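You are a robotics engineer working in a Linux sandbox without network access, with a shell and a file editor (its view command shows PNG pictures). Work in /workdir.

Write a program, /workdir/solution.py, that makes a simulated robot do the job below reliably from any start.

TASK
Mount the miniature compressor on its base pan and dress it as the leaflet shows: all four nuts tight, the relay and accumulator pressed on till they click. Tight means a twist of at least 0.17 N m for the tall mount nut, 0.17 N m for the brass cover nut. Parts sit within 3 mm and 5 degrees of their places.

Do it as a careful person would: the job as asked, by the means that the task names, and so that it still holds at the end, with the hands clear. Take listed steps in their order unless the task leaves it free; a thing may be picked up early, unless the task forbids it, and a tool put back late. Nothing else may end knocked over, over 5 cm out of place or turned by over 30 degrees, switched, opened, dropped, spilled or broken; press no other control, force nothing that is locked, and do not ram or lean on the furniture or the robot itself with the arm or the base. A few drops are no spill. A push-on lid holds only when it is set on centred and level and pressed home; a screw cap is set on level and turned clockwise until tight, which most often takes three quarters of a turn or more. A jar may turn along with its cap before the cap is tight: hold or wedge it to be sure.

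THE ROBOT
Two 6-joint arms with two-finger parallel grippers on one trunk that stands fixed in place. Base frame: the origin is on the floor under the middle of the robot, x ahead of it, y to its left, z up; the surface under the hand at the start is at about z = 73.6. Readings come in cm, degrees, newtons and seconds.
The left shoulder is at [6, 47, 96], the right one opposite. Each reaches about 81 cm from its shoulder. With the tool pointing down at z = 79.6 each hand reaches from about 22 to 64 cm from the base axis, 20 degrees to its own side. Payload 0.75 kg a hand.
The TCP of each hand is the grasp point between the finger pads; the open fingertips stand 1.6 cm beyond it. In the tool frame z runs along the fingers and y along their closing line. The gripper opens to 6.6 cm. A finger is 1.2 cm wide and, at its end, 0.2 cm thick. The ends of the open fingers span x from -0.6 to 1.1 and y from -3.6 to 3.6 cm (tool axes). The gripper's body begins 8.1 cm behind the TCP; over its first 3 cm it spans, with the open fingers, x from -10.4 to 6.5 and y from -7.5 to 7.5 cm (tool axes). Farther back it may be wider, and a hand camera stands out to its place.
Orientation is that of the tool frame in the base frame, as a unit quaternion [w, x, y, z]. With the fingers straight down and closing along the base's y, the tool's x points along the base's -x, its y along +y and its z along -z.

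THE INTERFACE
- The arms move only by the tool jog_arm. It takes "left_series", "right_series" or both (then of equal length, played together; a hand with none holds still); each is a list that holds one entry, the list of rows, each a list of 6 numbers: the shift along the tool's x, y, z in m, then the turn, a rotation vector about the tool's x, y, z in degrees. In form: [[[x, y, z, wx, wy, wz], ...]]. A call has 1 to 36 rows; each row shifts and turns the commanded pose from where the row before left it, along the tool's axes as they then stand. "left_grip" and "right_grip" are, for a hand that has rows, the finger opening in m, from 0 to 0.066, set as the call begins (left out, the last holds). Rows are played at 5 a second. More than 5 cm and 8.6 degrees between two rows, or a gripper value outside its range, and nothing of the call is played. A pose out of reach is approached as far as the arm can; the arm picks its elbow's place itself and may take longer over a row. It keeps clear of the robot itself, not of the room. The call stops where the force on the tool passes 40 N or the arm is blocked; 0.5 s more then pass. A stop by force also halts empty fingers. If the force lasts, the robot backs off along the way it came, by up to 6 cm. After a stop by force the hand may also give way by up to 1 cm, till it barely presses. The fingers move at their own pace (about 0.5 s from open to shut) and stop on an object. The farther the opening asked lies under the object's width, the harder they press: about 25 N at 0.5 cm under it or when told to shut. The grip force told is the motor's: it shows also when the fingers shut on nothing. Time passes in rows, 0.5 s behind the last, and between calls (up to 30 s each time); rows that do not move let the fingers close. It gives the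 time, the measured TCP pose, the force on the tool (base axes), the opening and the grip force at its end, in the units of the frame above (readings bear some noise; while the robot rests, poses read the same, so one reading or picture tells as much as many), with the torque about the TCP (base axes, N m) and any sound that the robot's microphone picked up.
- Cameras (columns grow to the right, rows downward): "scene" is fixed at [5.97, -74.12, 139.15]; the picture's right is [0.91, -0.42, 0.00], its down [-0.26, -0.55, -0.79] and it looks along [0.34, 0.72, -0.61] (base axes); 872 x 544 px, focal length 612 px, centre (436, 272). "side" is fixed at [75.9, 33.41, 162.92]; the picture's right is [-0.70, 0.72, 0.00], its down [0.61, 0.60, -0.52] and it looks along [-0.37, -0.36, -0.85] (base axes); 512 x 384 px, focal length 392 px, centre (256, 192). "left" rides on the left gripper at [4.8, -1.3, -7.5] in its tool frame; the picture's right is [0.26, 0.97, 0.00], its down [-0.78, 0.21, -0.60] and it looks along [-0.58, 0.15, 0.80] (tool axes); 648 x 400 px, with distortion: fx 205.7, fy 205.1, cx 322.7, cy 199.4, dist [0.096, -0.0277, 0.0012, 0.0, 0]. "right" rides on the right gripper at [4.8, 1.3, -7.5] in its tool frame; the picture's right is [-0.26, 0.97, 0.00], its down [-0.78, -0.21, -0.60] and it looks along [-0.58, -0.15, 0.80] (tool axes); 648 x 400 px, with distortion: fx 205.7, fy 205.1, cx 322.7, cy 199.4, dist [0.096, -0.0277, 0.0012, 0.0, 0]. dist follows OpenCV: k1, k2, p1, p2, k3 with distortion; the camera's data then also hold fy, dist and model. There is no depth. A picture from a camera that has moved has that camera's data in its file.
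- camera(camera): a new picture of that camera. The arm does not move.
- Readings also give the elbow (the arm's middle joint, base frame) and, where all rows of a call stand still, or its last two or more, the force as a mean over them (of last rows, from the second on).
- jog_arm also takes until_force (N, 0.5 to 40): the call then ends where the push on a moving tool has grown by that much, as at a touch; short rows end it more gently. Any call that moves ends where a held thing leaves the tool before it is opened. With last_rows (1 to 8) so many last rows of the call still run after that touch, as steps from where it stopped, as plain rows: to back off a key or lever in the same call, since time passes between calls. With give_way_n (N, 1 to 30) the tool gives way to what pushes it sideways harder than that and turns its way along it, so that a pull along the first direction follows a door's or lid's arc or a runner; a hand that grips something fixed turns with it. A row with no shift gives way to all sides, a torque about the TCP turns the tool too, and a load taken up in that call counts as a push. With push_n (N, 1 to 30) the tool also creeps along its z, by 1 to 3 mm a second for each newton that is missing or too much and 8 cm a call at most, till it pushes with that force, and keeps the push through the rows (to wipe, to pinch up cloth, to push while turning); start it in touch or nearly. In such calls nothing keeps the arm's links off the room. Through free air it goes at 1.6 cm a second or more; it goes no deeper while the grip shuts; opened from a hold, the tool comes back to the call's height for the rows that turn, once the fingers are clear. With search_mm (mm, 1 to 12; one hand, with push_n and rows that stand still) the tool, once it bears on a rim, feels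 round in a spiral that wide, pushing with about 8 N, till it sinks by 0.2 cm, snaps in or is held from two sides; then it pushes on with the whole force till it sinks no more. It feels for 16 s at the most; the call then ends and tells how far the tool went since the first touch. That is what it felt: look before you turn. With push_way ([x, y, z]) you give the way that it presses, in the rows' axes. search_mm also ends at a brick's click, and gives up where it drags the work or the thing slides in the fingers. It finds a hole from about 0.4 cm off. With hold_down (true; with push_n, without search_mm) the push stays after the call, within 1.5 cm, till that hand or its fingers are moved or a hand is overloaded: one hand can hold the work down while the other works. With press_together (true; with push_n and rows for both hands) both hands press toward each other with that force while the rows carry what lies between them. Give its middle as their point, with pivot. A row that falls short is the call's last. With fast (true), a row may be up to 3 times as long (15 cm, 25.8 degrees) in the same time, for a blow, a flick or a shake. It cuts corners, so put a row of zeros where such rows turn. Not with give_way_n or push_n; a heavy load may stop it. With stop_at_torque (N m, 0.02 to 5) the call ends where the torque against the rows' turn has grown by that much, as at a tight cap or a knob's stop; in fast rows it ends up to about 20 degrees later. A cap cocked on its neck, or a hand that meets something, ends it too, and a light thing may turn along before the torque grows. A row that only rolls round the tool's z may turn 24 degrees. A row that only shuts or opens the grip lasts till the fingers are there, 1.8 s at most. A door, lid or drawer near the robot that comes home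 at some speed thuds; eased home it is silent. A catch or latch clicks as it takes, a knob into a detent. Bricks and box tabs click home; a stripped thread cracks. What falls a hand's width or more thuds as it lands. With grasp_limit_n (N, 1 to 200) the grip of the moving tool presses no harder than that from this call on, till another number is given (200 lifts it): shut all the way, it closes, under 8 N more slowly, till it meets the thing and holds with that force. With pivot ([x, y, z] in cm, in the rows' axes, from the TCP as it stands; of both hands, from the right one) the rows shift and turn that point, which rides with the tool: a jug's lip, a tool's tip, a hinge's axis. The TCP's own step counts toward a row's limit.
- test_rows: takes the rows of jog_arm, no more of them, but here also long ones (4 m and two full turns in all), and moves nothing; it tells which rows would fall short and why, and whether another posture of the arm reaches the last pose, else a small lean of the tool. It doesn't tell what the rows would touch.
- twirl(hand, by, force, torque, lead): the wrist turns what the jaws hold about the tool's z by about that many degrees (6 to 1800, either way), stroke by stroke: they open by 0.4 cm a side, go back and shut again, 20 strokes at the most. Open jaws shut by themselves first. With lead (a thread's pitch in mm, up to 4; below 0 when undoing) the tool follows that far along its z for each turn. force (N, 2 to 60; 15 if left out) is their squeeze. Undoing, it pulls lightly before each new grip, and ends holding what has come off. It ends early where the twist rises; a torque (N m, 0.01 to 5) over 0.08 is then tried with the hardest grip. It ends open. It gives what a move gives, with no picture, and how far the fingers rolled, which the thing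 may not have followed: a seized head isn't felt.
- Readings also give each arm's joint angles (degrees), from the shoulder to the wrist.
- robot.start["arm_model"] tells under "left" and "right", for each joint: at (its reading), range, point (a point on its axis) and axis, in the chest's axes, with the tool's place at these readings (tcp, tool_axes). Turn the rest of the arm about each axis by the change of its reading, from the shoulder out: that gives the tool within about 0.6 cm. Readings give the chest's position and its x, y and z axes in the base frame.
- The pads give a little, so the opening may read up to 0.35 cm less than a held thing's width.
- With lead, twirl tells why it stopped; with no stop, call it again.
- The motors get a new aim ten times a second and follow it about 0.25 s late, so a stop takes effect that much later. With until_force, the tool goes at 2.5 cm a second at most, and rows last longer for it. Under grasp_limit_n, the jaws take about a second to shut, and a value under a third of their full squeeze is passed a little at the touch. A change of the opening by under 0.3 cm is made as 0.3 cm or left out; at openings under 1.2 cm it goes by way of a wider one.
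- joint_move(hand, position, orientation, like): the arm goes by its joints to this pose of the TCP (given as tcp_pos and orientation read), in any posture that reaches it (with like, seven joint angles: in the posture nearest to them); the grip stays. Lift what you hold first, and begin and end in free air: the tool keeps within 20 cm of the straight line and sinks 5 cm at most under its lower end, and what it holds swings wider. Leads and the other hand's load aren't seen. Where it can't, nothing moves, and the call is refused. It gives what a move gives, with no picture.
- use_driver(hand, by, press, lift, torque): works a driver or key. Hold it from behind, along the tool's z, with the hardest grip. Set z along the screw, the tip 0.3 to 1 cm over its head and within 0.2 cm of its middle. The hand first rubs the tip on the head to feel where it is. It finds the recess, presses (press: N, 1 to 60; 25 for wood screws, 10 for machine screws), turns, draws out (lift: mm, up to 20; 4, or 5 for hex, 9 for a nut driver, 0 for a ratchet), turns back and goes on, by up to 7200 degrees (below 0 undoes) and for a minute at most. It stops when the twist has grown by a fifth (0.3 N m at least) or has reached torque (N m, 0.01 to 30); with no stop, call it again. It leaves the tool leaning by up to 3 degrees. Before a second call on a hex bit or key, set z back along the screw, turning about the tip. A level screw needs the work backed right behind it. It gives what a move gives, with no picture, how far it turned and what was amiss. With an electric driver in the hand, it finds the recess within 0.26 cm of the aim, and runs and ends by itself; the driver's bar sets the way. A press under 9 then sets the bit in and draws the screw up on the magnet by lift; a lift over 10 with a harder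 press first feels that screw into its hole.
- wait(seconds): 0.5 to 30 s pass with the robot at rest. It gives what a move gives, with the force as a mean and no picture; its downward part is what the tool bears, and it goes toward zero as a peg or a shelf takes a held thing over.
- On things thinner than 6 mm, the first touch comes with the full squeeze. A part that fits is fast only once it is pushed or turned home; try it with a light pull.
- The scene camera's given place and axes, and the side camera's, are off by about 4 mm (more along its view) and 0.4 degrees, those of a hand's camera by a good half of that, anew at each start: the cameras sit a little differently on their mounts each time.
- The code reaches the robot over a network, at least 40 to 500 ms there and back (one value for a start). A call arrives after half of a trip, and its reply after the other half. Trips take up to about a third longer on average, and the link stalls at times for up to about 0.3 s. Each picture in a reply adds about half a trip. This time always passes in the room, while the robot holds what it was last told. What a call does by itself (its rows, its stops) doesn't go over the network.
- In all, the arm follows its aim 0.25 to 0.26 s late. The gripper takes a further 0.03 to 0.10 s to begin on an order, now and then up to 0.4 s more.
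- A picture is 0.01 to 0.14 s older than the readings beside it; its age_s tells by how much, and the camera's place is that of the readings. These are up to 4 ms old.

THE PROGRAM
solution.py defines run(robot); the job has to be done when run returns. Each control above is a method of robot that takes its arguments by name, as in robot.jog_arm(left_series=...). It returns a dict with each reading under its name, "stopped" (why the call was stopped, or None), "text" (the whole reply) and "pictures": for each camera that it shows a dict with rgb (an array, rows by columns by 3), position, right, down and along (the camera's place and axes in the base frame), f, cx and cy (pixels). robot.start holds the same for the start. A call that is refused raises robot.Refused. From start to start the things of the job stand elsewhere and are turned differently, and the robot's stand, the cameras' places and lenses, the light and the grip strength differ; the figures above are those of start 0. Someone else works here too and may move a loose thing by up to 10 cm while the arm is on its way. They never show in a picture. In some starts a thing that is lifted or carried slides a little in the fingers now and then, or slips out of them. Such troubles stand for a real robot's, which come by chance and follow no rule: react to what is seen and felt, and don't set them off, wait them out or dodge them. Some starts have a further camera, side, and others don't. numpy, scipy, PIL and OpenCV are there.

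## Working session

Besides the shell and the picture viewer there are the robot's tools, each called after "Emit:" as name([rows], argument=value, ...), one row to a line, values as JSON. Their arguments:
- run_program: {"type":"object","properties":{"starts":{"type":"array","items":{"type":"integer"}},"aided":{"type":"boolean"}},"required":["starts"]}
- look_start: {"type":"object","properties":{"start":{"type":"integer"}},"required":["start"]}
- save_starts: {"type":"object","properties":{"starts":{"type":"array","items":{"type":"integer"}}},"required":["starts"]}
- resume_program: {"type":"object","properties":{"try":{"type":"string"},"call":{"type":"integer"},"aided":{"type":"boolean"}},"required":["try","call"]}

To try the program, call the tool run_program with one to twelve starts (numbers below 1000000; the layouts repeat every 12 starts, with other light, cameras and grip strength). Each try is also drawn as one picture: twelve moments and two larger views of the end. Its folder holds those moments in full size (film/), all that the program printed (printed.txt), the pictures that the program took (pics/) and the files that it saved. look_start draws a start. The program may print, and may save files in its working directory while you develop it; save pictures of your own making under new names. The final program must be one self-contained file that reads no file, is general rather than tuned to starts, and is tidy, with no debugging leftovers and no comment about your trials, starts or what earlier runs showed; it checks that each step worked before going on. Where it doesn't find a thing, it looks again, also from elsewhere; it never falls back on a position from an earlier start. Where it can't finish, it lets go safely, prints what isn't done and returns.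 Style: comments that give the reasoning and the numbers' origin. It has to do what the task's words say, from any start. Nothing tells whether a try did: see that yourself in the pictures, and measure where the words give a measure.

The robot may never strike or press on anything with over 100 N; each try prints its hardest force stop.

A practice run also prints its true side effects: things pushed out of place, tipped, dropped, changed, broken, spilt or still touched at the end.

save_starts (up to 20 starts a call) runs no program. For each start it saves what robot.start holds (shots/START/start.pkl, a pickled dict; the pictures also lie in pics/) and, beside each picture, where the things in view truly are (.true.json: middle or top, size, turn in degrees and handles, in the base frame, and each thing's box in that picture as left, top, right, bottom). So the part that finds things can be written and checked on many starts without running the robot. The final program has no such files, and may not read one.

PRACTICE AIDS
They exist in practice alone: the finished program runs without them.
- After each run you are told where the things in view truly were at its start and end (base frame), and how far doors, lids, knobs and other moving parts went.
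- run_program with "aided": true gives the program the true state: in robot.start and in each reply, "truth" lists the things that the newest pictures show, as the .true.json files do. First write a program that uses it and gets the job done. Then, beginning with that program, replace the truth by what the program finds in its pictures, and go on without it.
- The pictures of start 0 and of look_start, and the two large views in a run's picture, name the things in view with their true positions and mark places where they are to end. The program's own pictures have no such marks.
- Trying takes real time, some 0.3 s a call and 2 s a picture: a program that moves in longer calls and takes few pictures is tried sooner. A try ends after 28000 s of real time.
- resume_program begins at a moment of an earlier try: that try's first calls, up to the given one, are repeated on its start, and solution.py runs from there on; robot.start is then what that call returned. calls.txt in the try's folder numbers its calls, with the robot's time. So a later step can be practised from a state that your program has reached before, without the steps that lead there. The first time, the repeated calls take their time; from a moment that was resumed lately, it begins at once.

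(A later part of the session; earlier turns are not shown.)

```bash
cd /workdir && cat src/40_views.py src/50_shapes.py
```

```text
# ---------------------------------------------------------------------------------------------
# Pictures from the hand cameras, and the arms' calibration from them.
# ---------------------------------------------------------------------------------------------

class View:
    def __init__(self, arm, picture, told):
        self.arm, self.told, self.opening = arm, told, arm.opening
        self.rgb = np.ascontiguousarray(picture["rgb"], np.uint8)
        self.focal = np.array([picture["f"], picture.get("fy", picture["f"])], float)
        # The given centre counts from the picture's corner, array indices from a pixel's middle.
        self.centre = np.array([picture["cx"], picture["cy"]], float) - 0.5
        self.dist = np.array(picture.get("dist", np.zeros(5)), float)
        self.locate()

    def locate(self):
        """Place the camera by the arm's present calibration."""
        self.q = self.arm.chain.solve(self.told @ inverse(self.arm.mount), strict=False)
        self.tool = self.arm.tool_at(self.q)
        self.camera = self.arm.camera_at(self.q)
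        self.eye = self.camera[:3, 3]

    def project(self, points):
        """Pixels of points; those behind the camera or far outside its field get -1000."""
        c = (np.asarray(points, float) - self.eye) @ self.camera[:3, :3]
        depth = np.maximum(c[..., 2], 1e-3)
        x, y = c[..., 0] / depth, c[..., 1] / depth
        r2 = x * x + y * y
        k1, k2, p1, p2, k3 = self.dist
        radial = 1 + r2 * (k1 + r2 * (k2 + r2 * k3))
        uv = np.stack([x * radial + 2 * p1 * x * y + p2 * (r2 + 2 * x * x),
                       y * radial + 2 * p2 * x * y + p1 * (r2 + 2 * y * y)], axis=-1) * self.focal + self.centre
        return np.where((r2 < 3.2)[..., None], uv, -1000.0)

    def colours(self, uv):
        """The picture's colours at a two-dimensional array of pixels."""
        return cv2.remap(self.rgb, uv.astype(np.float32), None, cv2.INTER_LINEAR,
                         borderMode=cv2.BORDER_REPLICATE).astype(np.float32)

    def slopes(self, pixels):
        """Pixels as x / z and y / z in the camera's frame."""
        K = np.array([[self.focal[0], 0, self.centre[0]], [0, self.focal[1], self.centre[1]], [0, 0, 1]])
        return cv2.undistortPointsIter(np.asarray(pixels, float).reshape(-1, 1, 2), K, self.dist,
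                                       None, None, (3, 30, 1e-8)).reshape(-1, 2)

    def free_mask(self, margin=4):
        """The pixels that the hand's own fingers leave free."""
        mask = np.ones(self.rgb.shape[:2], np.uint8)
        share = np.linspace(0, 1, 25)[:, None, None, None]
        for finger in gripper(self.opening)[:2]:
            corners = apply(self.tool, finger.corners)
            uv = self.project((share * corners[:, None] + (1 - share) * corners).reshape(-1, 3))
            cv2.fillConvexPoly(mask, cv2.convexHull(uv[uv[:, 0] > -999].round().astype(np.int32)), 0)
        return cv2.erode(mask, np.ones((2 * margin + 1,) * 2, np.uint8), borderValue=0)


class Features:
    """The small SIFT features of a view, and their matches with those of other views."""

    def __init__(self, view):
        # The square root brings out the pattern of the dim floor.
        grey = np.sqrt(255.0 * cv2.cvtColor(view.rgb, cv2.COLOR_RGB2GRAY)).astype(np.uint8)
        sift = cv2.SIFT_create(contrastThreshold=0.008, enable_precise_upscale=True)
        keys = [key for key in sift.detect(grey, view.free_mask(6)) if key.size < 10]
        keys, descriptors = sift.compute(grey, sorted(keys, key=lambda key: -key.response)[:800])
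        if len(keys) < 2:
            keys, descriptors = [cv2.KeyPoint(0, 0, 1)] * 2, np.ones((2, 128), np.float32)
        self.view = view
        self.slopes = view.slopes([key.pt for key in keys])
        self.descriptors = np.sqrt(descriptors / descriptors.sum(1, keepdims=True))
        self.alike = {}

    def rays(self, which):
        return unit(np.column_stack([self.slopes[which], np.ones(len(which))])) @ self.view.camera[:3, :3].T

    def matches(self, other, clearness, gate):
        """Rows (ratio, own number, other number) of mutual best matches whose runner-up is
        clearly worse and whose rays pass each other within gate degrees."""
        if other not in self.alike:
            likeness = self.descriptors @ other.descriptors.T
            best = likeness.argmax(1)
            own = np.flatnonzero(likeness.argmax(0)[best] == np.arange(len(best)))
            gaps = np.sqrt(np.maximum(2 + 2 * np.partition(-likeness[own], 1, axis=1)[:, :2], 1e-9))
            self.alike[other] = gaps[:, 0] / gaps[:, 1], own, best[own]
        ratio, own, theirs = self.alike[other]
        planes = unit(np.cross(other.view.eye - self.view.eye, self.rays(own)))
        keep = (ratio < clearness) & (np.abs((planes * other.rays(theirs)).sum(1)) < math.radians(gate))
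        return zip(ratio[keep], own[keep], theirs[keep])


def feature_tracks(features, clearness, gate):
    """For each spot of the room, {view number: feature number}. The clearest matches are joined
    first, and none that would put a spot twice into one view."""
    links = sorted((ratio, i, a, j, b) for i, j in itertools.combinations(range(len(features)), 2)
                   for ratio, a, b in features[i].matches(features[j], clearness, gate))
    track_of = {}
    for _, i, a, j, b in links:
        one, two = track_of.setdefault((i, a), {i: a}), track_of.setdefault((j, b), {j: b})
        if one.keys().isdisjoint(two):
            one.update(two)
            track_of.update(dict.fromkeys(two.items(), one))
    return list({id(track): track for track in track_of.values() if len(track) >= 3}.values())


def camera_derivatives(arms, views):
    """How each camera shifts and turns (radians, own axes) with each error of the arms."""
    size, step = len(ERROR_SPREAD), 1e-3
    derivatives = np.zeros((len(views), 6, size * len(arms)))
    for n, arm in enumerate(arms):
        errors = arm.errors
        for k in range(size):
            arm.set_errors(errors + step * np.eye(size)[k])
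            for i, view in enumerate(views):
                if view.arm is arm:
                    T = arm.camera_at(view.q)
                    derivatives[i, :3, n * size + k] = (T[:3, 3] - view.eye) / step
                    derivatives[i, 3:, n * size + k] = np.radians(rotvec(inverse(view.camera) @ T)) / step
        arm.set_errors(errors)
    return derivatives


def calibrate(arms, features, gate):
    """Bundle adjustment: find the arms' errors with which all views agree on where the spots of
    the room are. The cameras are off by less than gate degrees beforehand. Returns the
    well-fixed spots."""
    views = [f.view for f in features]
    tracks = feature_tracks(features, 0.75 if gate > 2 else 0.9, gate)
    if len(tracks) < 30:
        raise Trouble("too little detail in the pictures to calibrate the arms")
    spot = np.array([n for n, track in enumerate(tracks) for _ in track])
    seen_in = np.array([i for track in tracks for i in track])
    slopes = np.array([features[i].slopes[k] for track in tracks for i, k in track.items()])
    firsts = np.flatnonzero(np.diff(spot, prepend=-1))
    prior = 1 / np.tile(ERROR_SPREAD, len(arms)) ** 2
    focal, noise = views[0].focal[0], 0.4

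    def per_spot(values):
        return np.add.reduceat(values, firsts)

    spots = None
    for round_number in range(14 if gate > 2 else 6):
        for view in views:
            view.locate()
        cameras = np.array([view.camera for view in views])[seen_in]
        R, eyes = cameras[:, :3, :3], cameras[:, :3, 3]
        rays = unit(np.einsum("nij,nj->ni", R, np.column_stack([slopes, np.ones(len(slopes))])))
        if round_number in (0, 3, 6):
            # Intersect the rays; a faint pull to 50 cm keeps nearly parallel ones in front.
            across = np.eye(3) - rays[:, :, None] * rays[:, None, :]
            pull = 2e-5 * gate ** 2 * 0.3 ** round_number
            spots = np.linalg.solve(per_spot(across + pull * np.eye(3)),
                                    per_spot(across @ eyes[..., None] + pull * (eyes + 50 * rays)[..., None]))[..., 0]
            derivatives = camera_derivatives(arms, views)[seen_in]
        c = np.einsum("ni,nij->nj", spots[spot] - eyes, R)
        depth = np.maximum(c[:, 2:], 3)
        misses = (c[:, :2] / depth - slopes) * focal
        miss = np.linalg.norm(misses, axis=1)
        weight = (c[:, 2] > 3) / noise / np.sqrt(1 + (miss / max(noise, 3 * gate * 0.6 ** round_number)) ** 2)
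        J = np.zeros((len(c), 2, 3))
        J[:, 0, 0] = J[:, 1, 1] = 1
        J[:, :, 2] = -c[:, :2] / depth
        J *= (weight * focal / depth[:, 0])[:, None, None]
        by_spot = J @ R.transpose(0, 2, 1)
        by_error = np.concatenate([-by_spot, np.cross(J, c[:, None, :])], axis=2) @ derivatives
        misses = (misses * weight[:, None])[..., None]
        # The spots are eliminated (Schur complement), which leaves a small system in the errors.
        spread = np.linalg.inv(per_spot(by_spot.transpose(0, 2, 1) @ by_spot) + 1e-3 * np.eye(3))
        coupling = per_spot(by_error.transpose(0, 2, 1) @ by_spot)
        spot_slope = per_spot(by_spot.transpose(0, 2, 1) @ misses)
        reduced = coupling @ spread
        A = by_error.reshape(-1, len(prior))
        errors = np.concatenate([arm.errors for arm in arms])
        change = -np.linalg.solve(A.T @ A + np.diag(prior) - np.tensordot(reduced, coupling, ([0, 2], [0, 2])),
                                  A.T @ misses.ravel() + prior * errors - (reduced @ spot_slope).sum(0)[:, 0])
        spots -= (spread @ (spot_slope + (change @ coupling)[..., None]))[..., 0]
        for arm, own in zip(arms, np.split(errors + change, len(arms))):
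            arm.set_errors(own)
    for view in views:
        view.locate()
    fixed = (np.maximum.reduceat(miss, firsts) < 1.2) & (np.trace(spread, axis1=1, axis2=2) < 0.25)
    log("calibration", gate, len(tracks), fixed.sum(), np.median(miss), np.bincount(seen_in[miss < 1]))
    return spots[fixed]


# ---------------------------------------------------------------------------------------------
# The kit's things as edge models. Their sizes were measured in calibrated close-up pictures.
# ---------------------------------------------------------------------------------------------

class Shape:
    """A thing in its own frame: points on its edges, the round flanks whose outline depends on
    the viewer, and the convex solids that it fills."""

    def __init__(self, spacing):
        self.spacing = spacing
        self.points, self.ways, self.flanks = np.zeros((0, 3)), np.zeros((0, 3)), np.zeros((0, 5))
        self.solids, self.skin = [], np.zeros((0, 3))

    def shares(self, length, least=1):
        count = max(least, round(length / self.spacing))
        return (np.arange(count)[:, None] + 0.5) / count

    def add_edge(self, points, ways):
        self.points = np.vstack([self.points, points])
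        self.ways = np.vstack([self.ways, np.broadcast_to(unit(ways), np.shape(points))])
        return self

    def line(self, a, b):
        way = np.subtract(b, a)
        return self.add_edge(a + way * self.shares(norm(way)), way)

    def frame(self, xs, ys, z):
        for x in xs:
            self.line((x, ys[0], z), (x, ys[1], z))
        for y in ys:
            self.line((xs[0], y, z), (xs[1], y, z))
        return self

    def circle(self, radius, z, centre=(0, 0)):
        points = ring(radius, z, len(self.shares(2 * math.pi * radius, 10)), centre)
        return self.add_edge(points, np.cross(UP, points - [*centre, z]))

    def turned(self, profile, centre=(0, 0), rims=(0, -1)):
        """A convex body of revolution from (radius, z) pairs; rims are those that show as edges."""
        for i in rims:
            self.circle(*profile[i], centre)
        for (r0, z0), (r1, z1) in zip(profile, profile[1:]):
            self.flanks = np.vstack([self.flanks] + [[*centre, z0 + t * (z1 - z0), r0 + t * (r1 - r0),
                                                      (r1 - r0) / (z1 - z0)] for t in self.shares(z1 - z0)[:, 0]])
            for t in np.linspace(0, 1, 2 + int((z1 - z0) / 1.2)):
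                radius = r0 + t * (r1 - r0)
                self.skin = np.vstack([self.skin, ring(radius, z0 + t * (z1 - z0), 4 + int(8 * radius), centre)])
        self.solids.append(Solid(np.vstack([ring(r, z, 16, centre) for r, z in profile])))
        return self

    def block(self, xs, ys, zs, turn=0.0):
        """A box that hides and obstructs, without edges of its own."""
        R = rot_z(turn).T
        self.solids.append(Solid(slab(xs, ys, zs) @ R))
        top = slab(*[np.linspace(a, b, 2 + int((b - a) / 0.9)) for a, b in (xs, ys)], zs[1:])
        self.skin = np.vstack([self.skin, top @ R])
        return self

    def edges(self, eye):
        """Points on the edges and outlines as seen from eye, and the edges' directions there."""
        x, y, z, radius, slope = self.flanks.T
        cosine = (radius + slope * (eye[2] - z)) / np.maximum(np.hypot(eye[0] - x, eye[1] - y), 1e-6)
        shown = np.abs(cosine) < 1
        points, ways = [self.points], [self.ways]
        for side in (-1, 1):
            a = np.arctan2(eye[1] - y, eye[0] - x) + side * np.arccos(np.clip(cosine, -1, 1))
            points.append(np.column_stack([x + radius * np.cos(a), y + radius * np.sin(a), z])[shown])
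            ways.append(unit(np.column_stack([slope * np.cos(a), slope * np.sin(a), np.ones(len(a))]))[shown])
        return np.vstack(points), np.vstack(ways)


class Kind:
    """A kind of loose part. All are round; the frame is at the middle, with z toward the top.
    holds are the part's poses in the tool frame for the ways to grip it: across its girth at
    grip_height, with the tool leaning by steps of 10 degrees, or by its two ends."""

    def __init__(self, name, radius, height, grip_height, shape, rubber=False):
        self.name, self.radius, self.height, self.shape = name, radius, height, shape
        self.rubber = rubber
        self.middle, self.foot = np.zeros(3), -height / 2 * UP
        self.span = max(radius, 0.4 * height)    # its radius on the board, however it rests
        self.standoff = 4.0                      # how far the fingers back off to be clear of it
        # The rubber parts are the same either way up.
        self.flips, most_lean = ((0, 180), 90) if rubber else ((0,), 180)
        self.holds = [pose(rot_y(180 + lean), PAD) @ pose(None, -grip_height * UP) for lean in range(-most_lean, most_lean, 10)]
        if height < 3:
            self.holds += [pose(rot_x(90), PAD), pose(rot_x(-90), PAD)]
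        self.spins = [pose(rot_z(spin) @ rot_x(flip)) for spin in range(0, 360, 15) for flip in self.flips]

    def width(self, hold):
        return self.height if abs(hold[1, 2]) > 0.7 else 2 * self.radius


MOUNT = Kind("rubber mount", 1.5, 1.8, 0.2, Shape(0.3).turned([(1.49, -0.9), (1.49, 0.9)])
             .circle(0.44, -0.9).circle(0.44, 0.9), rubber=True)
BUSH = Kind("red bush", 1.15, 1.6, 0.25, Shape(0.25).turned([(1.13, -0.78), (1.13, 0.78)])
            .circle(0.43, -0.78).circle(0.43, 0.78), rubber=True)
TALL_NUT = Kind("tall nut", 1.25, 2.6, 0.8, Shape(0.25).turned([(0.8, -1.3), (0.8, -0.2)])
                .turned([(1.21, -0.2), (1.21, 1.28)]).circle(0.31, -1.3).circle(0.31, 1.3))
BRASS_NUT = Kind("brass nut", 1.2, 1.6, 0.35, Shape(0.25).turned([(0.7, -0.8), (0.7, -0.38)])
                 .turned([(1.18, -0.38), (1.18, 0.78)]).circle(0.26, -0.8).circle(0.26, 0.8))
PROTECTOR = Kind("protector", 0.85, 2.0, 0.45, Shape(0.2).turned([(0.78, -1.0), (0.78, -0.62)], rims=[0])
                 .turned([(0.85, -0.62), (0.85, 0.9), (0.78, 1.0)]))
RELAY = Kind("relay", 1.05, 2.1, 0.3, Shape(0.25).turned([(1.05, -1.05), (1.05, 0.93), (0.95, 1.05)], rims=[0, 1, 2])
             .circle(0.55, -1.05))
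COVER = Kind("cover", 2.9, 3.0, 0.3, Shape(0.45).turned([(2.9, -1.5), (2.9, 1.3), (2.7, 1.5)], rims=[0, 1])
             .circle(0.33, 1.5))
# The accumulator's lower end is the one with the collar and the thicker tube.
ACCUMULATOR = Kind("accumulator", 1.6, 8.2, 0.5, Shape(0.15).turned([(0.42, -4.1), (0.42, -3.1)], rims=[0])
                   .turned([(0.72, -3.1), (0.72, -2.85)], rims=[0])
                   .turned([(0.62, -2.85), (1.57, -2.1), (1.57, 2.15), (0.45, 3.0)], rims=[])
                   .turned([(0.35, 3.0), (0.35, 4.1)]))

# The board's frame is at the middle of its top, x away from the robot. The pan's is at the
# middle of its underside, the compressor's under its axis, both with x as the leaflet has them.
BOARD_HALF, BOARD_THICKNESS = np.array([14.5, 36.0]), 0.9
HOLDER = np.array([-10.55, -18.5])
BOARD = Shape(1.5).frame((-14.5, 14.5), (-36, 36), 0).frame((-14.5, 14.5), (-36, 36), -BOARD_THICKNESS)
BOARD.turned([(1.3, 0), (1.3, 1.4)], HOLDER).solids.append(Solid(slab((-14.5, 14.5), (-36, 36), (-BOARD_THICKNESS, -0.25))))
BOARD.skin = np.vstack([BOARD.skin, Shape(0.5).frame((-14.5, 14.5), (-36, 36), 0).points])

PAN_HALF, PAN_FLOOR, PAN_RIM = np.array([9.5, 12.0]), 1.2, 1.8
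STUD_CIRCLE = np.array([-1.0, -1.5, 0.0])
FEET = ring(7.2, 0, 3)
STUD_TOP = 5.7


def pan_shape():
    shape = Shape(0.8).frame((-9.5, 9.5), (-12, 12), PAN_RIM).frame((-9.2, 9.2), (-11.7, 11.7), PAN_RIM)
    shape.solids.append(Solid(slab((-9.5, 9.5), (-12, 12), (0, PAN_FLOOR))))
    for turn, (x, y) in zip((0, 90, 180, 270), [PAN_HALF, PAN_HALF[::-1]] * 2):
        shape.block((x - 0.3, x), (-y, y), (PAN_FLOOR, PAN_RIM), turn)
    shape.block((-9, 9), (8.9, 11.5), (PAN_FLOOR, 5.0))    # the coil
    shape.spacing = 0.3
    for stud in (STUD_CIRCLE + FEET)[:, :2]:
        shape.turned([(0.38, PAN_FLOOR), (0.38, 4.75)], stud, rims=[])
        shape.turned([(0.3, 4.75), (0.3, STUD_TOP)], stud, rims=[1])
    return shape


BODY_RADIUS, BODY_TOP, FOOT_THICKNESS, CENTRE_STUD_TOP = 2.9, 7.8, 0.2, 11.6
POST, POCKET, SOCKET = (0, 1.5), (0, -1.5), (-5.1, 0)
POST_TOP, POCKET_TOP, SOCKET_TOP = 8.5, 8.4, 3.3


def compressor_shape():
    shape = Shape(0.5).turned([(2.8, 0.3), (2.87, BODY_TOP)], rims=[1])
    for turn, foot in zip((0, 120, 240), FEET[:, :2]):
        shape.turned([(1.4, 0), (1.4, FOOT_THICKNESS)], foot, rims=[1]).circle(0.47, FOOT_THICKNESS, foot)
        shape.block((2.5, 6.4), (-1.2, 1.2), (0, FOOT_THICKNESS + 0.1), turn)
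    shape.block((2.8, 4.2), (-0.5, 0.5), (4.5, 7.6), -45)    # the red-capped tube
    shape.spacing = 0.25
    shape.turned([(0.27, BODY_TOP), (0.27, CENTRE_STUD_TOP)], rims=[1])
    shape.turned([(0.5, BODY_TOP), (0.5, POST_TOP)], POST, rims=[1])
    shape.turned([(1.13, BODY_TOP), (1.13, POCKET_TOP)], POCKET, rims=[1]).circle(0.86, POCKET_TOP, POCKET)
    return shape.turned([(0.8, 2.0), (0.8, SOCKET_TOP)], SOCKET, rims=[1]).circle(0.45, SOCKET_TOP, SOCKET)


PAN = pan_shape()
# What of the compressor looks the same from all sides.
CORE = Shape(0.5).turned([(2.8, 0.3), (2.87, BODY_TOP)], rims=[1]).turned([(0.27, BODY_TOP), (0.27, CENTRE_STUD_TOP)], rims=[1])
# Unlike the others, it matters how the compressor is turned about its axis in the hand.
COMPRESSOR = Kind("compressor", BODY_RADIUS, CENTRE_STUD_TOP, 5.5, compressor_shape())
COMPRESSOR.holds = [hold @ spin for hold in COMPRESSOR.holds if hold[2, 2] < -0.4 for spin in COMPRESSOR.spins]
COMPRESSOR.spins, COMPRESSOR.middle, COMPRESSOR.foot = [np.eye(4)], 5 * UP, np.zeros(3)
COMPRESSOR.span, COMPRESSOR.standoff = 6.5, 9.0
# A nut that is to be screwed on is held on the tool's axis.
for nut in (TALL_NUT, BRASS_NUT):
    min(nut.holds, key=lambda hold: hold[2, 2])[0, 3] = 0.0
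# A stud or a piece of the rim, by which the pan is drawn along.
HANDLE = Kind("base pan", 0.3, 3.0, 0.0, None)


class Thing:
    def __init__(self, shape, T, kind=None):
        self.shape, self.T, self.kind = shape, T, kind
        self.parent = None    # what it is mounted on

    @property
    def at(self):
        return self.T[:3, 3]

    @property
    def axis(self):
        return self.T[:3, 2]
```

```bash
cd /workdir && cat src/55_fitting.py src/60_room.py
```

```text
# ---------------------------------------------------------------------------------------------
# Fitting edge models to pictures.
# ---------------------------------------------------------------------------------------------

# How far off a fit may begin: for a thing that lies flat on the board, and for any other.
SLIDING, LOOSE = [0.5, 0.5, 0.03, 0.05, 0.05, 2], [0.4, 0.4, 0.25, 8, 8, 12]


def hidden(points, eye, solids, margin):
    """Which points lie behind one of the solids, grown by margin, as seen from eye."""
    faces, firsts = stacked(solids)
    outside = points @ faces[:, :3].T + (faces[:, 3] - margin)
    rate = faces[:, :3] @ eye + (faces[:, 3] - margin) - outside
    crossing = -outside / np.where(rate == 0, 1e-9, rate)
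    enter = np.maximum.reduceat(np.where(rate < 0, crossing, 0), firsts, axis=1)
    leave = np.minimum.reduceat(np.where(rate >= 0, crossing, 1), firsts, axis=1)
    return (np.maximum(enter, 0) < np.minimum(leave, 1)).any(1)


class Sight:
    """A view of one place in the room, with the solids that may stand in the way."""

    def __init__(self, view, centre, radius, others):
        self.view = view
        self.screens = [finger.at(view.tool) for finger in gripper(view.opening)[:2]]
        for other in others:
            start, end = apply(inverse(other.T), [centre, view.eye])
            way = end - start
            for solid in other.shape.solids:
                share = min(1.0, max(0.0, (solid.middle - start) @ way / (way @ way)))
                if norm(start + share * way - solid.middle) < solid.radius + radius * (1 - share):
                    self.screens.append(solid.at(other.T))

    def shows(self, points):
        uv = self.view.project(points)
        shown = ((uv > 4) & (uv < np.array(self.view.rgb.shape[1::-1]) - 5)).all(1)
        shown[shown] = ~hidden(points[shown], self.view.eye, self.screens, 0.06)
        return shown


class Outline:
    """The edges of a shape at pose T that show in a sight."""

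    def __init__(self, sight, shape, T):
        self.view = sight.view
        eye = apply(inverse(T), self.view.eye)
        points, ways = shape.edges(eye)
        shown = sight.shows(apply(T, points))
        shown[shown] = ~hidden(points[shown], eye, shape.solids, -0.01)
        self.own_points, self.own_ways, self.count = points[shown], ways[shown], int(shown.sum())
        self.move(T)

    def move(self, T):
        self.points = apply(T, self.own_points)
        rays = self.points - self.view.eye
        self.normals = unit(np.cross(self.own_ways @ T[:3, :3].T, rays))
        projected = self.view.project(self.points[:, None] + 0.01 * np.eye(4, 3))
        self.uv = projected[:, 3]
        self.uv_slopes = (projected[:, :3] - projected[:, 3:]) / 0.01
        # A pixel's size at each point, and that much of a step across the edge, in the picture.
        self.pixel = np.linalg.norm(rays, axis=1) / self.view.focal[0]
        self.across = np.einsum("ni,nij->nj", self.normals * self.pixel[:, None], self.uv_slopes)

    def contrast(self, shifts, tolerance):
        """For each shift of the shape, how much more edge runs along its outline than across it."""
        across = (self.across * np.maximum(0.8, tolerance / self.pixel)[:, None])[:, None].astype(np.float32)
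        along = across[..., ::-1] * np.float32([1, -1])
        uv = (self.uv[:, None] + shifts @ self.uv_slopes).astype(np.float32)
        step, slant = (cv2.transform((self.view.colours(uv + way) - self.view.colours(uv - way)) ** 2, np.ones((1, 3)))
                       for way in (across, along))
        return self.weights @ (step / (step + 6 * slant + 12 * np.sqrt(step) + 100) - 0.2)

    @property
    def weights(self):
        """Points that fall on the same pixels share their say."""
        return 1 / np.exp(-spatial.distance.cdist(self.uv, self.uv, "sqeuclidean") / 4).sum(1)

    def nearest_edges(self, reach):
        """For each point, how far along its normal the likeliest edge of the picture lies (cm),
        and how clear it is and true in direction (0 to 1)."""
        near = np.clip(reach / self.pixel, 1.2, 12)[:, None]
        offsets = np.arange(-int(3 * near.max()) - 4, int(3 * near.max()) + 5) / 2
        uv = self.uv[:, None] + offsets[:, None] * self.across[:, None]
        along = self.across[:, None, ::-1] * [0.9, -0.9]
        one, two = self.view.colours(uv - along), self.view.colours(uv + along)
        slope = np.linalg.norm(ndimage.gaussian_filter1d(one + two, 1.3, axis=1, order=1, mode="nearest"), axis=2)
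        slant = np.linalg.norm(cv2.blur(one - two, (3, 1)), axis=2)[:, 1:-1] / 1.8
        before, here, after = slope[:, :-2], slope[:, 1:-1], slope[:, 2:]
        clearness = ((here >= before) & (here > after)) * here ** 2 / (here ** 2 + 6 * slant ** 2 + 3 * here + 12)
        best = np.arange(self.count), (clearness * np.exp(-0.5 * (offsets[1:-1] / near) ** 2)).argmax(1)
        peak = (after - before)[best] / np.maximum(2 * (2 * here - before - after)[best], 1e-6)
        return (offsets[best[1] + 1] + np.clip(peak, -1, 1) / 2) * self.pixel, clearness[best]


class Fit:
    """A shape's pose in some sights. support is the share of its shown edges that the pictures
    have, gain how many edge points that is above what a wrong pose collects."""

    def __init__(self, shape, T, sights):
        self.shape, self.T, self.sights = shape, T, sights
        self.support, self.gain, self.count = 0.0, -math.inf, 0

    def outlines(self):
        outlines = [Outline(sight, self.shape, self.T) for sight in self.sights]
        return [outline for outline in outlines if outline.count >= 5]

    def search(self, reach, step, axes=np.eye(3)):
        """Try a grid of shifts, up to reach along each of the axes (columns)."""
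        counts = [round(r / step) for r in reach]
        shifts = np.array(slab(*[range(-n, n + 1) for n in counts])) * step @ axes.T
        gains = sum((outline.contrast(shifts, 0.7 * step) for outline in self.outlines()), np.zeros(len(shifts)))
        best = (gains - 1e-3 * np.linalg.norm(shifts, axis=1)).argmax()
        self.T, self.gain = shifted(self.T, shifts[best]), gains[best]
        return self

    def refine(self, spread, reach=0.25, axes=np.eye(3)):
        """Robust least squares on the distances to the pictures' edges. spread is how far the
        pose may be off beforehand: three shifts along and three turns about the axes."""
        scale = np.kron(np.eye(2), axes) * np.concatenate([spread[:3], np.radians(spread[3:])])
        moved = np.zeros(6)
        for number in range(6):
            if number in (0, 3):
                outlines = self.outlines()
                if not outlines:
                    self.support, self.gain, self.count = 0.0, -math.inf, 0
                    return self
            near = reach * 0.6 ** number
            rows = []
            for outline in outlines:
                outline.move(self.T)
                # The camera's place is known to about 0.3 mm, however many points a view has.
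                noise = np.hypot(0.5 * outline.pixel, 0.015 * math.sqrt(outline.count))
                rows.append(np.column_stack([outline.normals, np.cross(outline.points - self.T[:3, 3], outline.normals),
                                             *outline.nearest_edges(near), outline.pixel, noise]))
            rows = np.vstack(rows)
            J, (gap, clearness, pixel, noise) = rows[:, :6] @ scale, rows[:, 6:].T
            change = np.zeros(6)
            for _ in range(4):
                agreement = clearness / (1 + ((gap - J @ change) / np.maximum(0.7 * near, 0.02 + 0.6 * pixel)) ** 2)
                weighted = J.T * (agreement / noise ** 2)
                change = np.linalg.solve(weighted @ J + np.eye(6), weighted @ gap - moved)
            moved += change
            step = scale @ change
            self.T = pose(rot(np.degrees(step[3:])) @ self.T[:3, :3], self.T[:3, 3] + step[:3])
        weights = np.concatenate([outline.weights for outline in outlines])
        self.support, self.gain, self.count = np.average(agreement, weights=weights), weights @ (agreement - 0.25), len(weights)
        return self


# ---------------------------------------------------------------------------------------------
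# What is known of the room, and where a hand has space in it.
# ---------------------------------------------------------------------------------------------

class Room:
    def __init__(self):
        self.board, self.pan, self.parts = None, None, []
        self.clutter = np.zeros((0, 3))    # points on the leaflet and on whatever else stands around
        self.workplace = None              # the pose at which the pan is to be worked on

    def things(self, without=()):
        return [thing for thing in (self.board, self.pan, *self.parts) if thing and thing not in without]

    def loose(self, kind=None):
        return [part for part in self.parts if not part.parent and kind in (None, part.kind)]

    def move(self, thing, T):
        """Note a thing's new pose, and with it that of all that is mounted on it."""
        for part in self.parts:
            if part.parent is thing:
                self.move(part, T @ inverse(thing.T) @ part.T)
        thing.T = T

    def leeway(self, points, workplace):
        """How far points lie outside the pan's way to a workplace, with 1 cm to spare for its
        swerving and 3 cm round the workplace, where the unit would be in the gripper's way."""
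        gaps = []
        for share in np.linspace(0, 1, 9):
            own = apply(inverse(between(self.pan.T, workplace, share)), points)[..., :2]
            gaps.append(np.linalg.norm(np.maximum(np.abs(own) - PAN_HALF, 0), axis=-1) - (3 if share == 1 else 1))
        return np.min(gaps, axis=0)

    def ground(self, points):
        """The height under these points of the pan's floor, the board or the table."""
        own = apply(inverse(self.board.T), points)
        above = -BOARD_THICKNESS * (np.abs(own[..., :2]) > BOARD_HALF).any(-1)
        in_pan = (np.abs(apply(inverse(self.pan.T), points)[..., :2]) < PAN_HALF).all(-1)
        return np.asarray(points)[..., 2] - own[..., 2] + np.where(in_pan, PAN_FLOOR, above)

    def taken(self, point, margin):
        """Whether a known thing fills the place."""
        return (np.linalg.norm((self.clutter - point)[:, :2], axis=1).min(initial=9) < 1.2
                or any((solid.faces @ [*apply(inverse(thing.T), point), 1]).max() < margin
                       for thing in self.things() for solid in thing.shape.solids))

    def sights(self, views, thing, centre=None, radius=None):
        centre = thing.at if centre is None else centre
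        radius = radius or np.linalg.norm(thing.shape.skin, axis=1).max()
        return [Sight(view, centre, radius, self.things([thing])) for view in views]


class Space:
    """The free space for a hand, as the room stands now."""

    def __init__(self, room, without=()):
        self.room = room
        self.points = np.vstack([room.clutter] + [apply(thing.T, thing.shape.skin) for thing in room.things(without)])

    def gaps(self, T, solids):
        """For each solid, given in the tool frame, its distance from everything."""
        own = apply(inverse(T), self.points)
        own = own[(np.abs(own - [-2, 0, -6]) < [16, 13, 20]).all(1)]
        faces, firsts = stacked(solids)
        gaps = np.maximum.reduceat(faces[:, :3] @ own.T + faces[:, 3:], firsts).min(1, initial=20)
        corners = apply(T, np.vstack([solid.corners for solid in solids]))
        firsts = np.cumsum([0] + [len(solid.corners) for solid in solids[:-1]])
        return np.minimum(gaps, np.minimum.reduceat(corners[:, 2] - self.room.ground(corners), firsts))

    def clearance(self, T, opening, load=()):
        """The hand's least distance from everything. Its body is known less well than its
        fingers, and is given 3 mm more."""
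        gaps = self.gaps(T, [*gripper(opening), *load])
        gaps[2:6] -= 0.3
        return gaps.min()


def strain(arm, T):
    """How awkward a tool pose is for an arm: 0 well inside the joints' ranges, infinite out of
    reach. A nearly straight wrist is avoided too, since the forearm spins there."""
    q = arm.joints_for(T)
    if q is None or q[4] < 18:
        return math.inf
    slack = np.minimum(q - np.maximum(JOINT_LOW, [-180] * 4 + [18, -180]), JOINT_HIGH - q)
    return float((np.clip(1 - slack / 20, 0, 1) ** 2).sum()) + 0.3 * (q[5] / 170) ** 2 + (q[3] / 120) ** 2


def opening_for(kind, hold, slack=1.4):
    return min(FULLY_OPEN, kind.width(hold) + slack)


def backed_off(tool, distance):
    """The tool drawn back along its fingers and a little upward."""
    return shifted(tool, distance * unit(UP - 2 * tool[:3, 2]))


class Stance:
    """A pose of a part, with the best tool pose and its cost for each arm and each hold. The
    tool must also reach the pose that is rise cm higher, and have room to back off."""

    def __init__(self, kind, T, space, arms, rise=2.0, most_lean=56, slack=1.4, extra_cost=lambda arm, tool: 0):
        if len(kind.spins) > 1 and abs(T[2, 2]) < 0.99:
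            level = unit(np.cross(UP, T[:3, 2]))
            T = pose(np.column_stack([np.cross(level, T[:3, 2]), level, T[:3, 2]]), T[:3, 3])
        self.kind, self.T, self.space, self.arms = kind, T, space, arms
        self.rise, self.most_lean, self.slack, self.extra_cost = rise, most_lean, slack, extra_cost

    def best_tool(self, arm, hold, leniency=0.0):
        """(cost, tool pose) for one way of holding the part. A part that is already in the hand
        is never held quite as planned, so the tool may then lean by leniency degrees more."""
        options = []
        for tool in self.T @ np.array(self.kind.spins) @ inverse(hold):
            lean = math.degrees(math.acos(max(-1.0, min(1.0, -tool[2, 2]))))
            # The fingers close nearly level, or one of them would meet the ground first.
            if lean <= self.most_lean + leniency and abs(tool[2, 1]) < 0.45:
                cost = strain(arm, tool)
                if cost < math.inf:
                    cost = max(cost, strain(arm, shifted(tool, self.rise * UP))) + self.extra_cost(arm, tool)
                    options.append((cost + (lean / 50) ** 2 + 2 * abs(tool[2, 1]), tool))
        best, opening = (math.inf, None), opening_for(self.kind, hold, self.slack)
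        for cost, tool in sorted(options, key=lambda option: option[0]):
            if cost >= best[0]:
                break
            gap = self.space.clearance(tool, opening)
            cost += 8 * max(0.0, 0.4 - gap) if gap > (-0.2 if leniency else 0.05) else math.inf
            if cost < best[0] and self.space.clearance(backed_off(tool, 0.6 * self.kind.standoff), opening) > min(gap, 0) - 0.1:
                best = cost, tool
        return best

    def costs(self):
        return np.array([[self.best_tool(arm, hold)[0] for hold in self.kind.holds] for arm in self.arms])


def cheapest_route(start, goals, stops):
    """The first leg (arm, hold, stance) of the cheapest way from start to one of the goals,
    setting the part down and taking it anew at any of the stops. None if there is none."""
    def leg(a, b):
        costs = a.costs + b.costs
        arm, hold = np.unravel_index(costs.argmin(), costs.shape)
        return 1.5 + costs.min(), (a.arms[arm], a.kind.holds[hold], b)

    to_go = dict.fromkeys(goals, 0.0)
    for _ in range(3):
        for stop in stops:
            if stop not in goals:
                to_go[stop] = min(leg(stop, other)[0] + rest for other, rest in to_go.items())
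    cost, first = min(((leg(start, other)[0] + rest, leg(start, other)[1]) for other, rest in to_go.items()),
                      key=lambda option: option[0], default=(math.inf, None))
    return first if cost < math.inf else None
```

```bash
cd /workdir && cat src/65_finding.py
```

```text
# ---------------------------------------------------------------------------------------------
# Finding the kit in calibrated views.
# ---------------------------------------------------------------------------------------------

def plane_grid(T, half_x, half_y, step):
    """Points in the xy plane of T, as an array with x along its rows and y along its columns."""
    x, y = np.meshgrid(np.arange(-half_x, half_x + step / 2, step), np.arange(-half_y, half_y + step / 2, step))
    return apply(T, np.dstack([x, y, 0 * x]))


def seen_colours(view, points):
    """The colours that a view has at a grid of points; NaN where it does not show them."""
    uv = view.project(points).astype(np.float32)
    shown = cv2.remap(view.free_mask(), uv, None, cv2.INTER_NEAREST)
    return np.where(shown[..., None], view.colours(uv), np.float32("nan"))


def middle_layer(layers):
    """The median over the layers that are not NaN."""
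    layers = np.sort(layers, axis=0)
    return np.take_along_axis(layers, (~np.isnan(layers)).sum(0, keepdims=True) // 2, axis=0)[0]


def find_rectangle(views, T, half_area, half, yaws):
    """The pose, in the xy plane of T, of a rectangle that stands out in the same way on all its
    sides. The median of all views laid on that plane is a picture from straight above."""
    step = 0.4
    points = plane_grid(T, *half_area, step)
    picture = np.log(middle_layer([seen_colours(view, points) for view in views]) + 10)
    picture -= 0.7 * picture.mean(2, keepdims=True)    # shadows change brightness more than hue
    size, sides = picture.shape[1::-1], np.round(np.divide(half, step)).astype(int)
    found = []
    for yaw in yaws:
        turn = cv2.getRotationMatrix2D((size[0] / 2, size[1] / 2), yaw, 1)
        turned = cv2.warpAffine(picture, turn, size, borderValue=[math.nan] * 3)
        steps = []
        for axis, along in ((1, 0), (0, 1)):
            slope = cv2.GaussianBlur(np.nan_to_num(np.gradient(turned, axis=axis)), (0, 0), 1)
            slope /= np.linalg.norm(slope, axis=2, keepdims=True) + 0.03
            slope = ndimage.uniform_filter1d(slope, 2 * sides[axis], axis=along, mode="constant")
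            steps += [side * np.roll(slope, side * sides[along], axis) for side in (-1, 1)]
        agreeing = (np.array(steps) * unit(sum(steps))).sum(3)
        score = agreeing.mean(0) + agreeing.min(0)
        row, column = np.unravel_index(score.argmax(), score.shape)
        middle = cv2.invertAffineTransform(turn) @ [column, row, 1] * step - half_area
        found.append((score.max(), T @ pose(rot_z(yaw), [*middle, 0])))
    return max(found, key=lambda option: option[0])[1]


def find_board(views, spots):
    """The kit board. Most spots at table height lie on the kit, about 1.3 cm above the board."""
    heights = spots[(spots[:, 2] > 55) & (spots[:, 2] < 90), 2]
    height = heights[(np.abs(heights - heights[:, None]) < 1.5).sum(0).argmax()] - 1.3
    T = find_rectangle(views, pose(None, [52, 0, height]), (44, 66), BOARD_HALF, np.arange(-36, 37, 1.5))
    sights = [Sight(view, None, None, []) for view in views]
    fits = [Fit(BOARD, shifted(T, rise * UP), sights).search((1.2, 1.2, 0), 0.3).refine([1, 1, 1, 0.3, 0.3, 2], 0.5)
            .refine([1, 1, 1, 0.3, 0.3, 2], 0.25) for rise in (-1.2, -0.3, 0.6)]
    fit = max(fits, key=lambda fit: fit.support)
    log("board", height, fit.T[:3, 3], heading(fit.T[:3, 0]), fit.T[:3, 2] * 57, *[f.support for f in fits])
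    if fit.support < 0.4:
        raise Trouble("the kit board was not found")
    return Thing(BOARD, fit.T)


def find_pan(room, views):
    """The base pan, by the nearly square patch of bright floor that its coil leaves free."""
    T = find_rectangle(views, room.board.T @ pose(None, PAN_RIM * UP), (28, 40), (9.2, 10), range(-90, 90, 3))
    sights = [Sight(view, None, None, []) for view in views]
    fits = [Fit(PAN, T @ pose(rot_z(yaw)) @ pose(None, [0, 1.5, -PAN_RIM]), sights).search((1.2, 1.2, 0), 0.3)
            .refine(SLIDING, 0.4).refine(SLIDING, 0.2) for yaw in (0, 90, 180, 270)]
    fit = max(fits, key=lambda fit: fit.support)
    log("pan", apply(inverse(room.board.T), fit.T[:3, 3]), heading(fit.T[:3, 0]), *[f.support for f in fits])
    if fit.support < 0.4:
        raise Trouble("the base pan was not found")
    return Thing(PAN, fit.T)


def find_blobs(room, views):
    """(place, tint) of whatever differs from its surroundings on all sides, on and round the
    board, the clearest first. A tint is brightness, redness and blueness against the board's."""
    step, layers = 0.3, []
    points = plane_grid(room.board.T, *(BOARD_HALF + 15), step)[:, 30:]    # the table ends 5 cm before the board
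    bare = np.abs(room.ground(points) - points[..., 2]) < 0.1
    points[..., 2] = ndimage.gaussian_filter(room.ground(points), 3) + 1.1
    for view in views:
        layer = np.log(seen_colours(view, points) + 8)
        sample = layer[bare & ~np.isnan(layer[..., 0])]
        if len(sample) > 1500:
            layers.append(layer - np.percentile(sample, 60, axis=0).astype(np.float32))
    red, green, blue = cv2.split(cv2.GaussianBlur(np.nan_to_num(middle_layer(layers)), (0, 0), 0.7))
    tints = np.dstack([(red + green + blue) / 3, red - green, blue - green])
    middles = cv2.medianBlur(tints, 5)
    found = []
    for radii in (range(3, 8), range(6, 14)):
        contrast = np.min([np.max([np.linalg.norm((np.roll(tints, np.round(r * way[:2]).astype(int), (0, 1)) - middles)
                                                  * np.float32([1, 2.5, 2.5]), axis=2) for r in radii], axis=0)
                           for way in ring(1, 0, 12)], axis=0)
        contrast = cv2.GaussianBlur(contrast, (0, 0), radii[0] / 2)
        peaks = np.argwhere((contrast == ndimage.maximum_filter(contrast, 7)) & (contrast > 0.04))
        found += [(contrast[i, j], points[i, j], middles[i, j]) for i, j in peaks]
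    blobs = []
    for _, place, tint in sorted(found, key=lambda blob: -blob[0]):
        if all(norm(place - other) > 1.2 for other, _ in blobs):
            blobs.append((place, tint))
    return blobs


# For each kind: how many the kit has, its usual tint, and how far the tint strays with the light.
KIT = {COMPRESSOR: (1, (-1.3, 0.03, 0.04), (1.1, 0.35, 0.2)),
       BUSH: (3, (-0.7, 0.71, -0.09), (0.6, 0.3, 0.2)),
       RELAY: (1, (-0.5, -0.35, 0.57), (0.6, 0.3, 0.25)),
       BRASS_NUT: (1, (-0.35, 0.08, -0.5), (0.8, 0.2, 0.4)),
       ACCUMULATOR: (1, (-1.2, -0.05, 0.11), (0.8, 0.12, 0.12)),
       MOUNT: (3, (-1.3, -0.04, 0.11), (0.8, 0.12, 0.12)),
       TALL_NUT: (3, (-0.4, -0.05, 0.03), (0.8, 0.1, 0.16)),
       COVER: (1, (-0.6, -0.05, 0.09), (0.9, 0.1, 0.14)),
       PROTECTOR: (1, (-0.1, -0.01, 0.0), (0.6, 0.08, 0.12))}


def rests(room, kind, place, reach, yaw_step):
    """The ways in which a part may rest near a place: on an end, on its side, or tipped over the
    board's edge."""
    board, poses, flips = room.board.T, [], (0,) if kind.rubber else (0, 180)
    around = room.ground(place + ring(reach + 0.3, 0))
    for level in [around.mean()] if np.ptp(around) < 0.4 else [around.min(), around.max()]:
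        under = pose(board[:3, :3], [*place[:2], level])
        poses += [under @ pose(rot_x(flip), -kind.foot) for flip in flips]
        poses += [under @ pose(rot_z(yaw) @ rot_y(90), kind.radius * UP) for yaw in range(0, 360, yaw_step)]
    own = apply(inverse(board), place)
    for axis in np.flatnonzero(np.abs(np.abs(own[:2]) - BOARD_HALF - kind.radius / 2) < kind.radius / 2 + reach):
        tilt = math.asin(BOARD_THICKNESS / (1.45 * kind.radius))
        R = board[:3, :3] @ rot(np.cross(UP, np.eye(3)[axis]) * math.copysign(math.degrees(tilt), own[axis]))
        rise = kind.radius * math.sin(tilt) - kind.foot[2] * math.cos(tilt) - BOARD_THICKNESS - own[2]
        poses += [pose(R @ rot_x(flip), place + rise * UP) for flip in flips]
    return poses


def fit_part(room, kind, place, reach, sights):
    """The best fit of a part, however it rests, within reach of a place."""
    def refined(fits):
        fits = sorted(fits, key=lambda fit: -fit.gain)[:4]
        return max((fit.refine(LOOSE, 0.2) for fit in fits), key=lambda fit: fit.gain)

    best = refined(Fit(kind.shape, T, sights).search((reach, reach, 0), max(0.18, reach / 6))
                   for T in rests(room, kind, place, reach, 24))
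    if not kind.rubber:
        best = refined(Fit(kind.shape, best.T @ pose(rot_x(flip)), sights).search((0.1, 0.1, 0.6), 0.1, best.T[:3, :3])
                       for flip in (0, 180))
    return best.refine(LOOSE, 0.15)


def fit_compressor(core):
    """How the compressor is turned: the feet tell it but for thirds of a turn, the socket which."""
    fit = max((Fit(COMPRESSOR.shape, core.T @ pose(rot_z(yaw)), core.sights[:5]).search((0, 0, 0), 0.4)
               for yaw in range(0, 360, 5)), key=lambda fit: fit.gain)
    return max((Fit(COMPRESSOR.shape, fit.T @ pose(rot_z(yaw)), core.sights).refine([0.3, 0.3, 0.3, 2, 2, 4], 0.3)
                for yaw in (0, 120, 240)), key=lambda fit: fit.gain)


def nearest_sights(room, kind, place, views, part=None):
    """The nearest views that would show a part at a place."""
    sights = room.sights(sorted(views, key=lambda view: norm(view.eye - place))[:13], part, place, 2 * kind.radius + 2)
    return [sight for sight in sights if sight.shows(place + ring(kind.radius, 0.5, 6)).sum() >= 4][:6]


def recognise(room, kind, place, views):
    """The best fit of a kind of part near a blob. A quick search comes first and rules most
    blobs out."""
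    sights = nearest_sights(room, kind, place, views)
    reach, shape = 1.3 * kind.radius, CORE if kind is COMPRESSOR else kind.shape
    poses = [T for T in rests(room, kind, place, reach, 72) if T[2, 2] > (0.8 if kind.radius > 2 else -0.5)]
    fit = max((Fit(shape, T, sights[:3]).search((reach, reach, 0), max(0.28, reach / 8)) for T in poses),
              key=lambda fit: fit.gain)
    fit = Fit(shape, fit.T, sights).refine(LOOSE, 0.35)
    if fit.support < 0.22:
        return fit
    return fit_compressor(fit) if kind is COMPRESSOR else fit_part(room, kind, fit.T[:3, 3], 0.7, sights)


def find_parts(room, views, refuted=()):
    """Add to the room the parts of the kit that it lacks. A clear fit is taken at once, a faint
    one only if no blob gives a better one and a closer look has not yet refuted it."""
    blobs = find_blobs(room, views)
    for kind, (count, usual, stray) in KIT.items():
        faint = []

        def lacking():
            return count - sum(part.kind is kind for part in room.parts)

        def add(fit):
            if lacking() and not room.taken(apply(fit.T, kind.middle), 0.4):
                room.parts.append(Thing(kind.shape, fit.T, kind))
                log("found", kind.name, apply(inverse(room.board.T), fit.T[:3, 3]), angle(fit.T[:3, 2], UP), fit.gain, fit.support, len(fit.sights), "tried", len(faint), max([0.0] + [f.support for f in faint if norm(f.T[:3, 3] - fit.T[:3, 3]) > 2]))

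        for place, tint in blobs:
            if lacking() and (np.abs(tint - usual) < stray).all() and not room.taken(place, 0.2):
                fit = recognise(room, kind, place, views)
                if fit.support > 0.5 and fit.gain > 20 and len(fit.sights) >= 4:
                    add(fit)
                elif len(fit.sights) >= 2:
                    faint.append(fit)
        for fit in sorted(faint, key=lambda fit: -fit.gain):
            if fit.support > 0.25 and all(norm(fit.T[:3, 3] - place) > 1.5 for place in refuted):
                add(fit)


def find_clutter(room, spots):
    """Points on what stands round the board: clusters of spots, and the whole sheet of the
    leaflet, taken as the plane that holds the most spots behind the board."""
    own = apply(inverse(room.board.T), spots)
    own = own[(own[:, 2] > 0.5) & (np.abs(own) < [70, 80, 45]).all(1) & (np.abs(own[:, :2]) > BOARD_HALF + [5, 8]).any(1)
              & (own[:, 0] > -BOARD_HALF[0])]
    points = [own[spatial.cKDTree(own).query(own, 3)[0][:, 2] < 3]]
    behind, sheet = own[(own[:, 0] > BOARD_HALF[0]) & (np.abs(own[:, 1]) < BOARD_HALF[1])], []
    for a, b, c in np.random.default_rng(0).choice(behind, (200, 3)) if len(behind) else []:
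        normal = unit(np.cross(b - a, c - a))
        near = behind[np.abs((behind - a) @ normal) < 0.5]
        if abs(normal[0]) > 0.5 and len(near) > len(sheet):
            sheet = near
    if len(sheet) >= 12:
        normal = np.linalg.svd(sheet - sheet.mean(0), full_matrices=False)[2][2]
        level = unit(np.cross(UP, normal))
        frame = pose(np.column_stack([level, np.cross(normal, level), normal]), sheet.mean(0))
        low, high = np.percentile(apply(inverse(frame), sheet), [1, 99], axis=0)
        # The print ends up to 4 cm short of the sheet's edges.
        points.append(plane_grid(frame @ pose(None, (low + high) / 2), *((high - low)[:2] / 2 + 4), 1.5).reshape(-1, 3))
        log("leaflet", len(sheet), len(behind), len(points[0]), normal, points[1].min(0), points[1].max(0))
    return apply(room.board.T, np.vstack(points))
```

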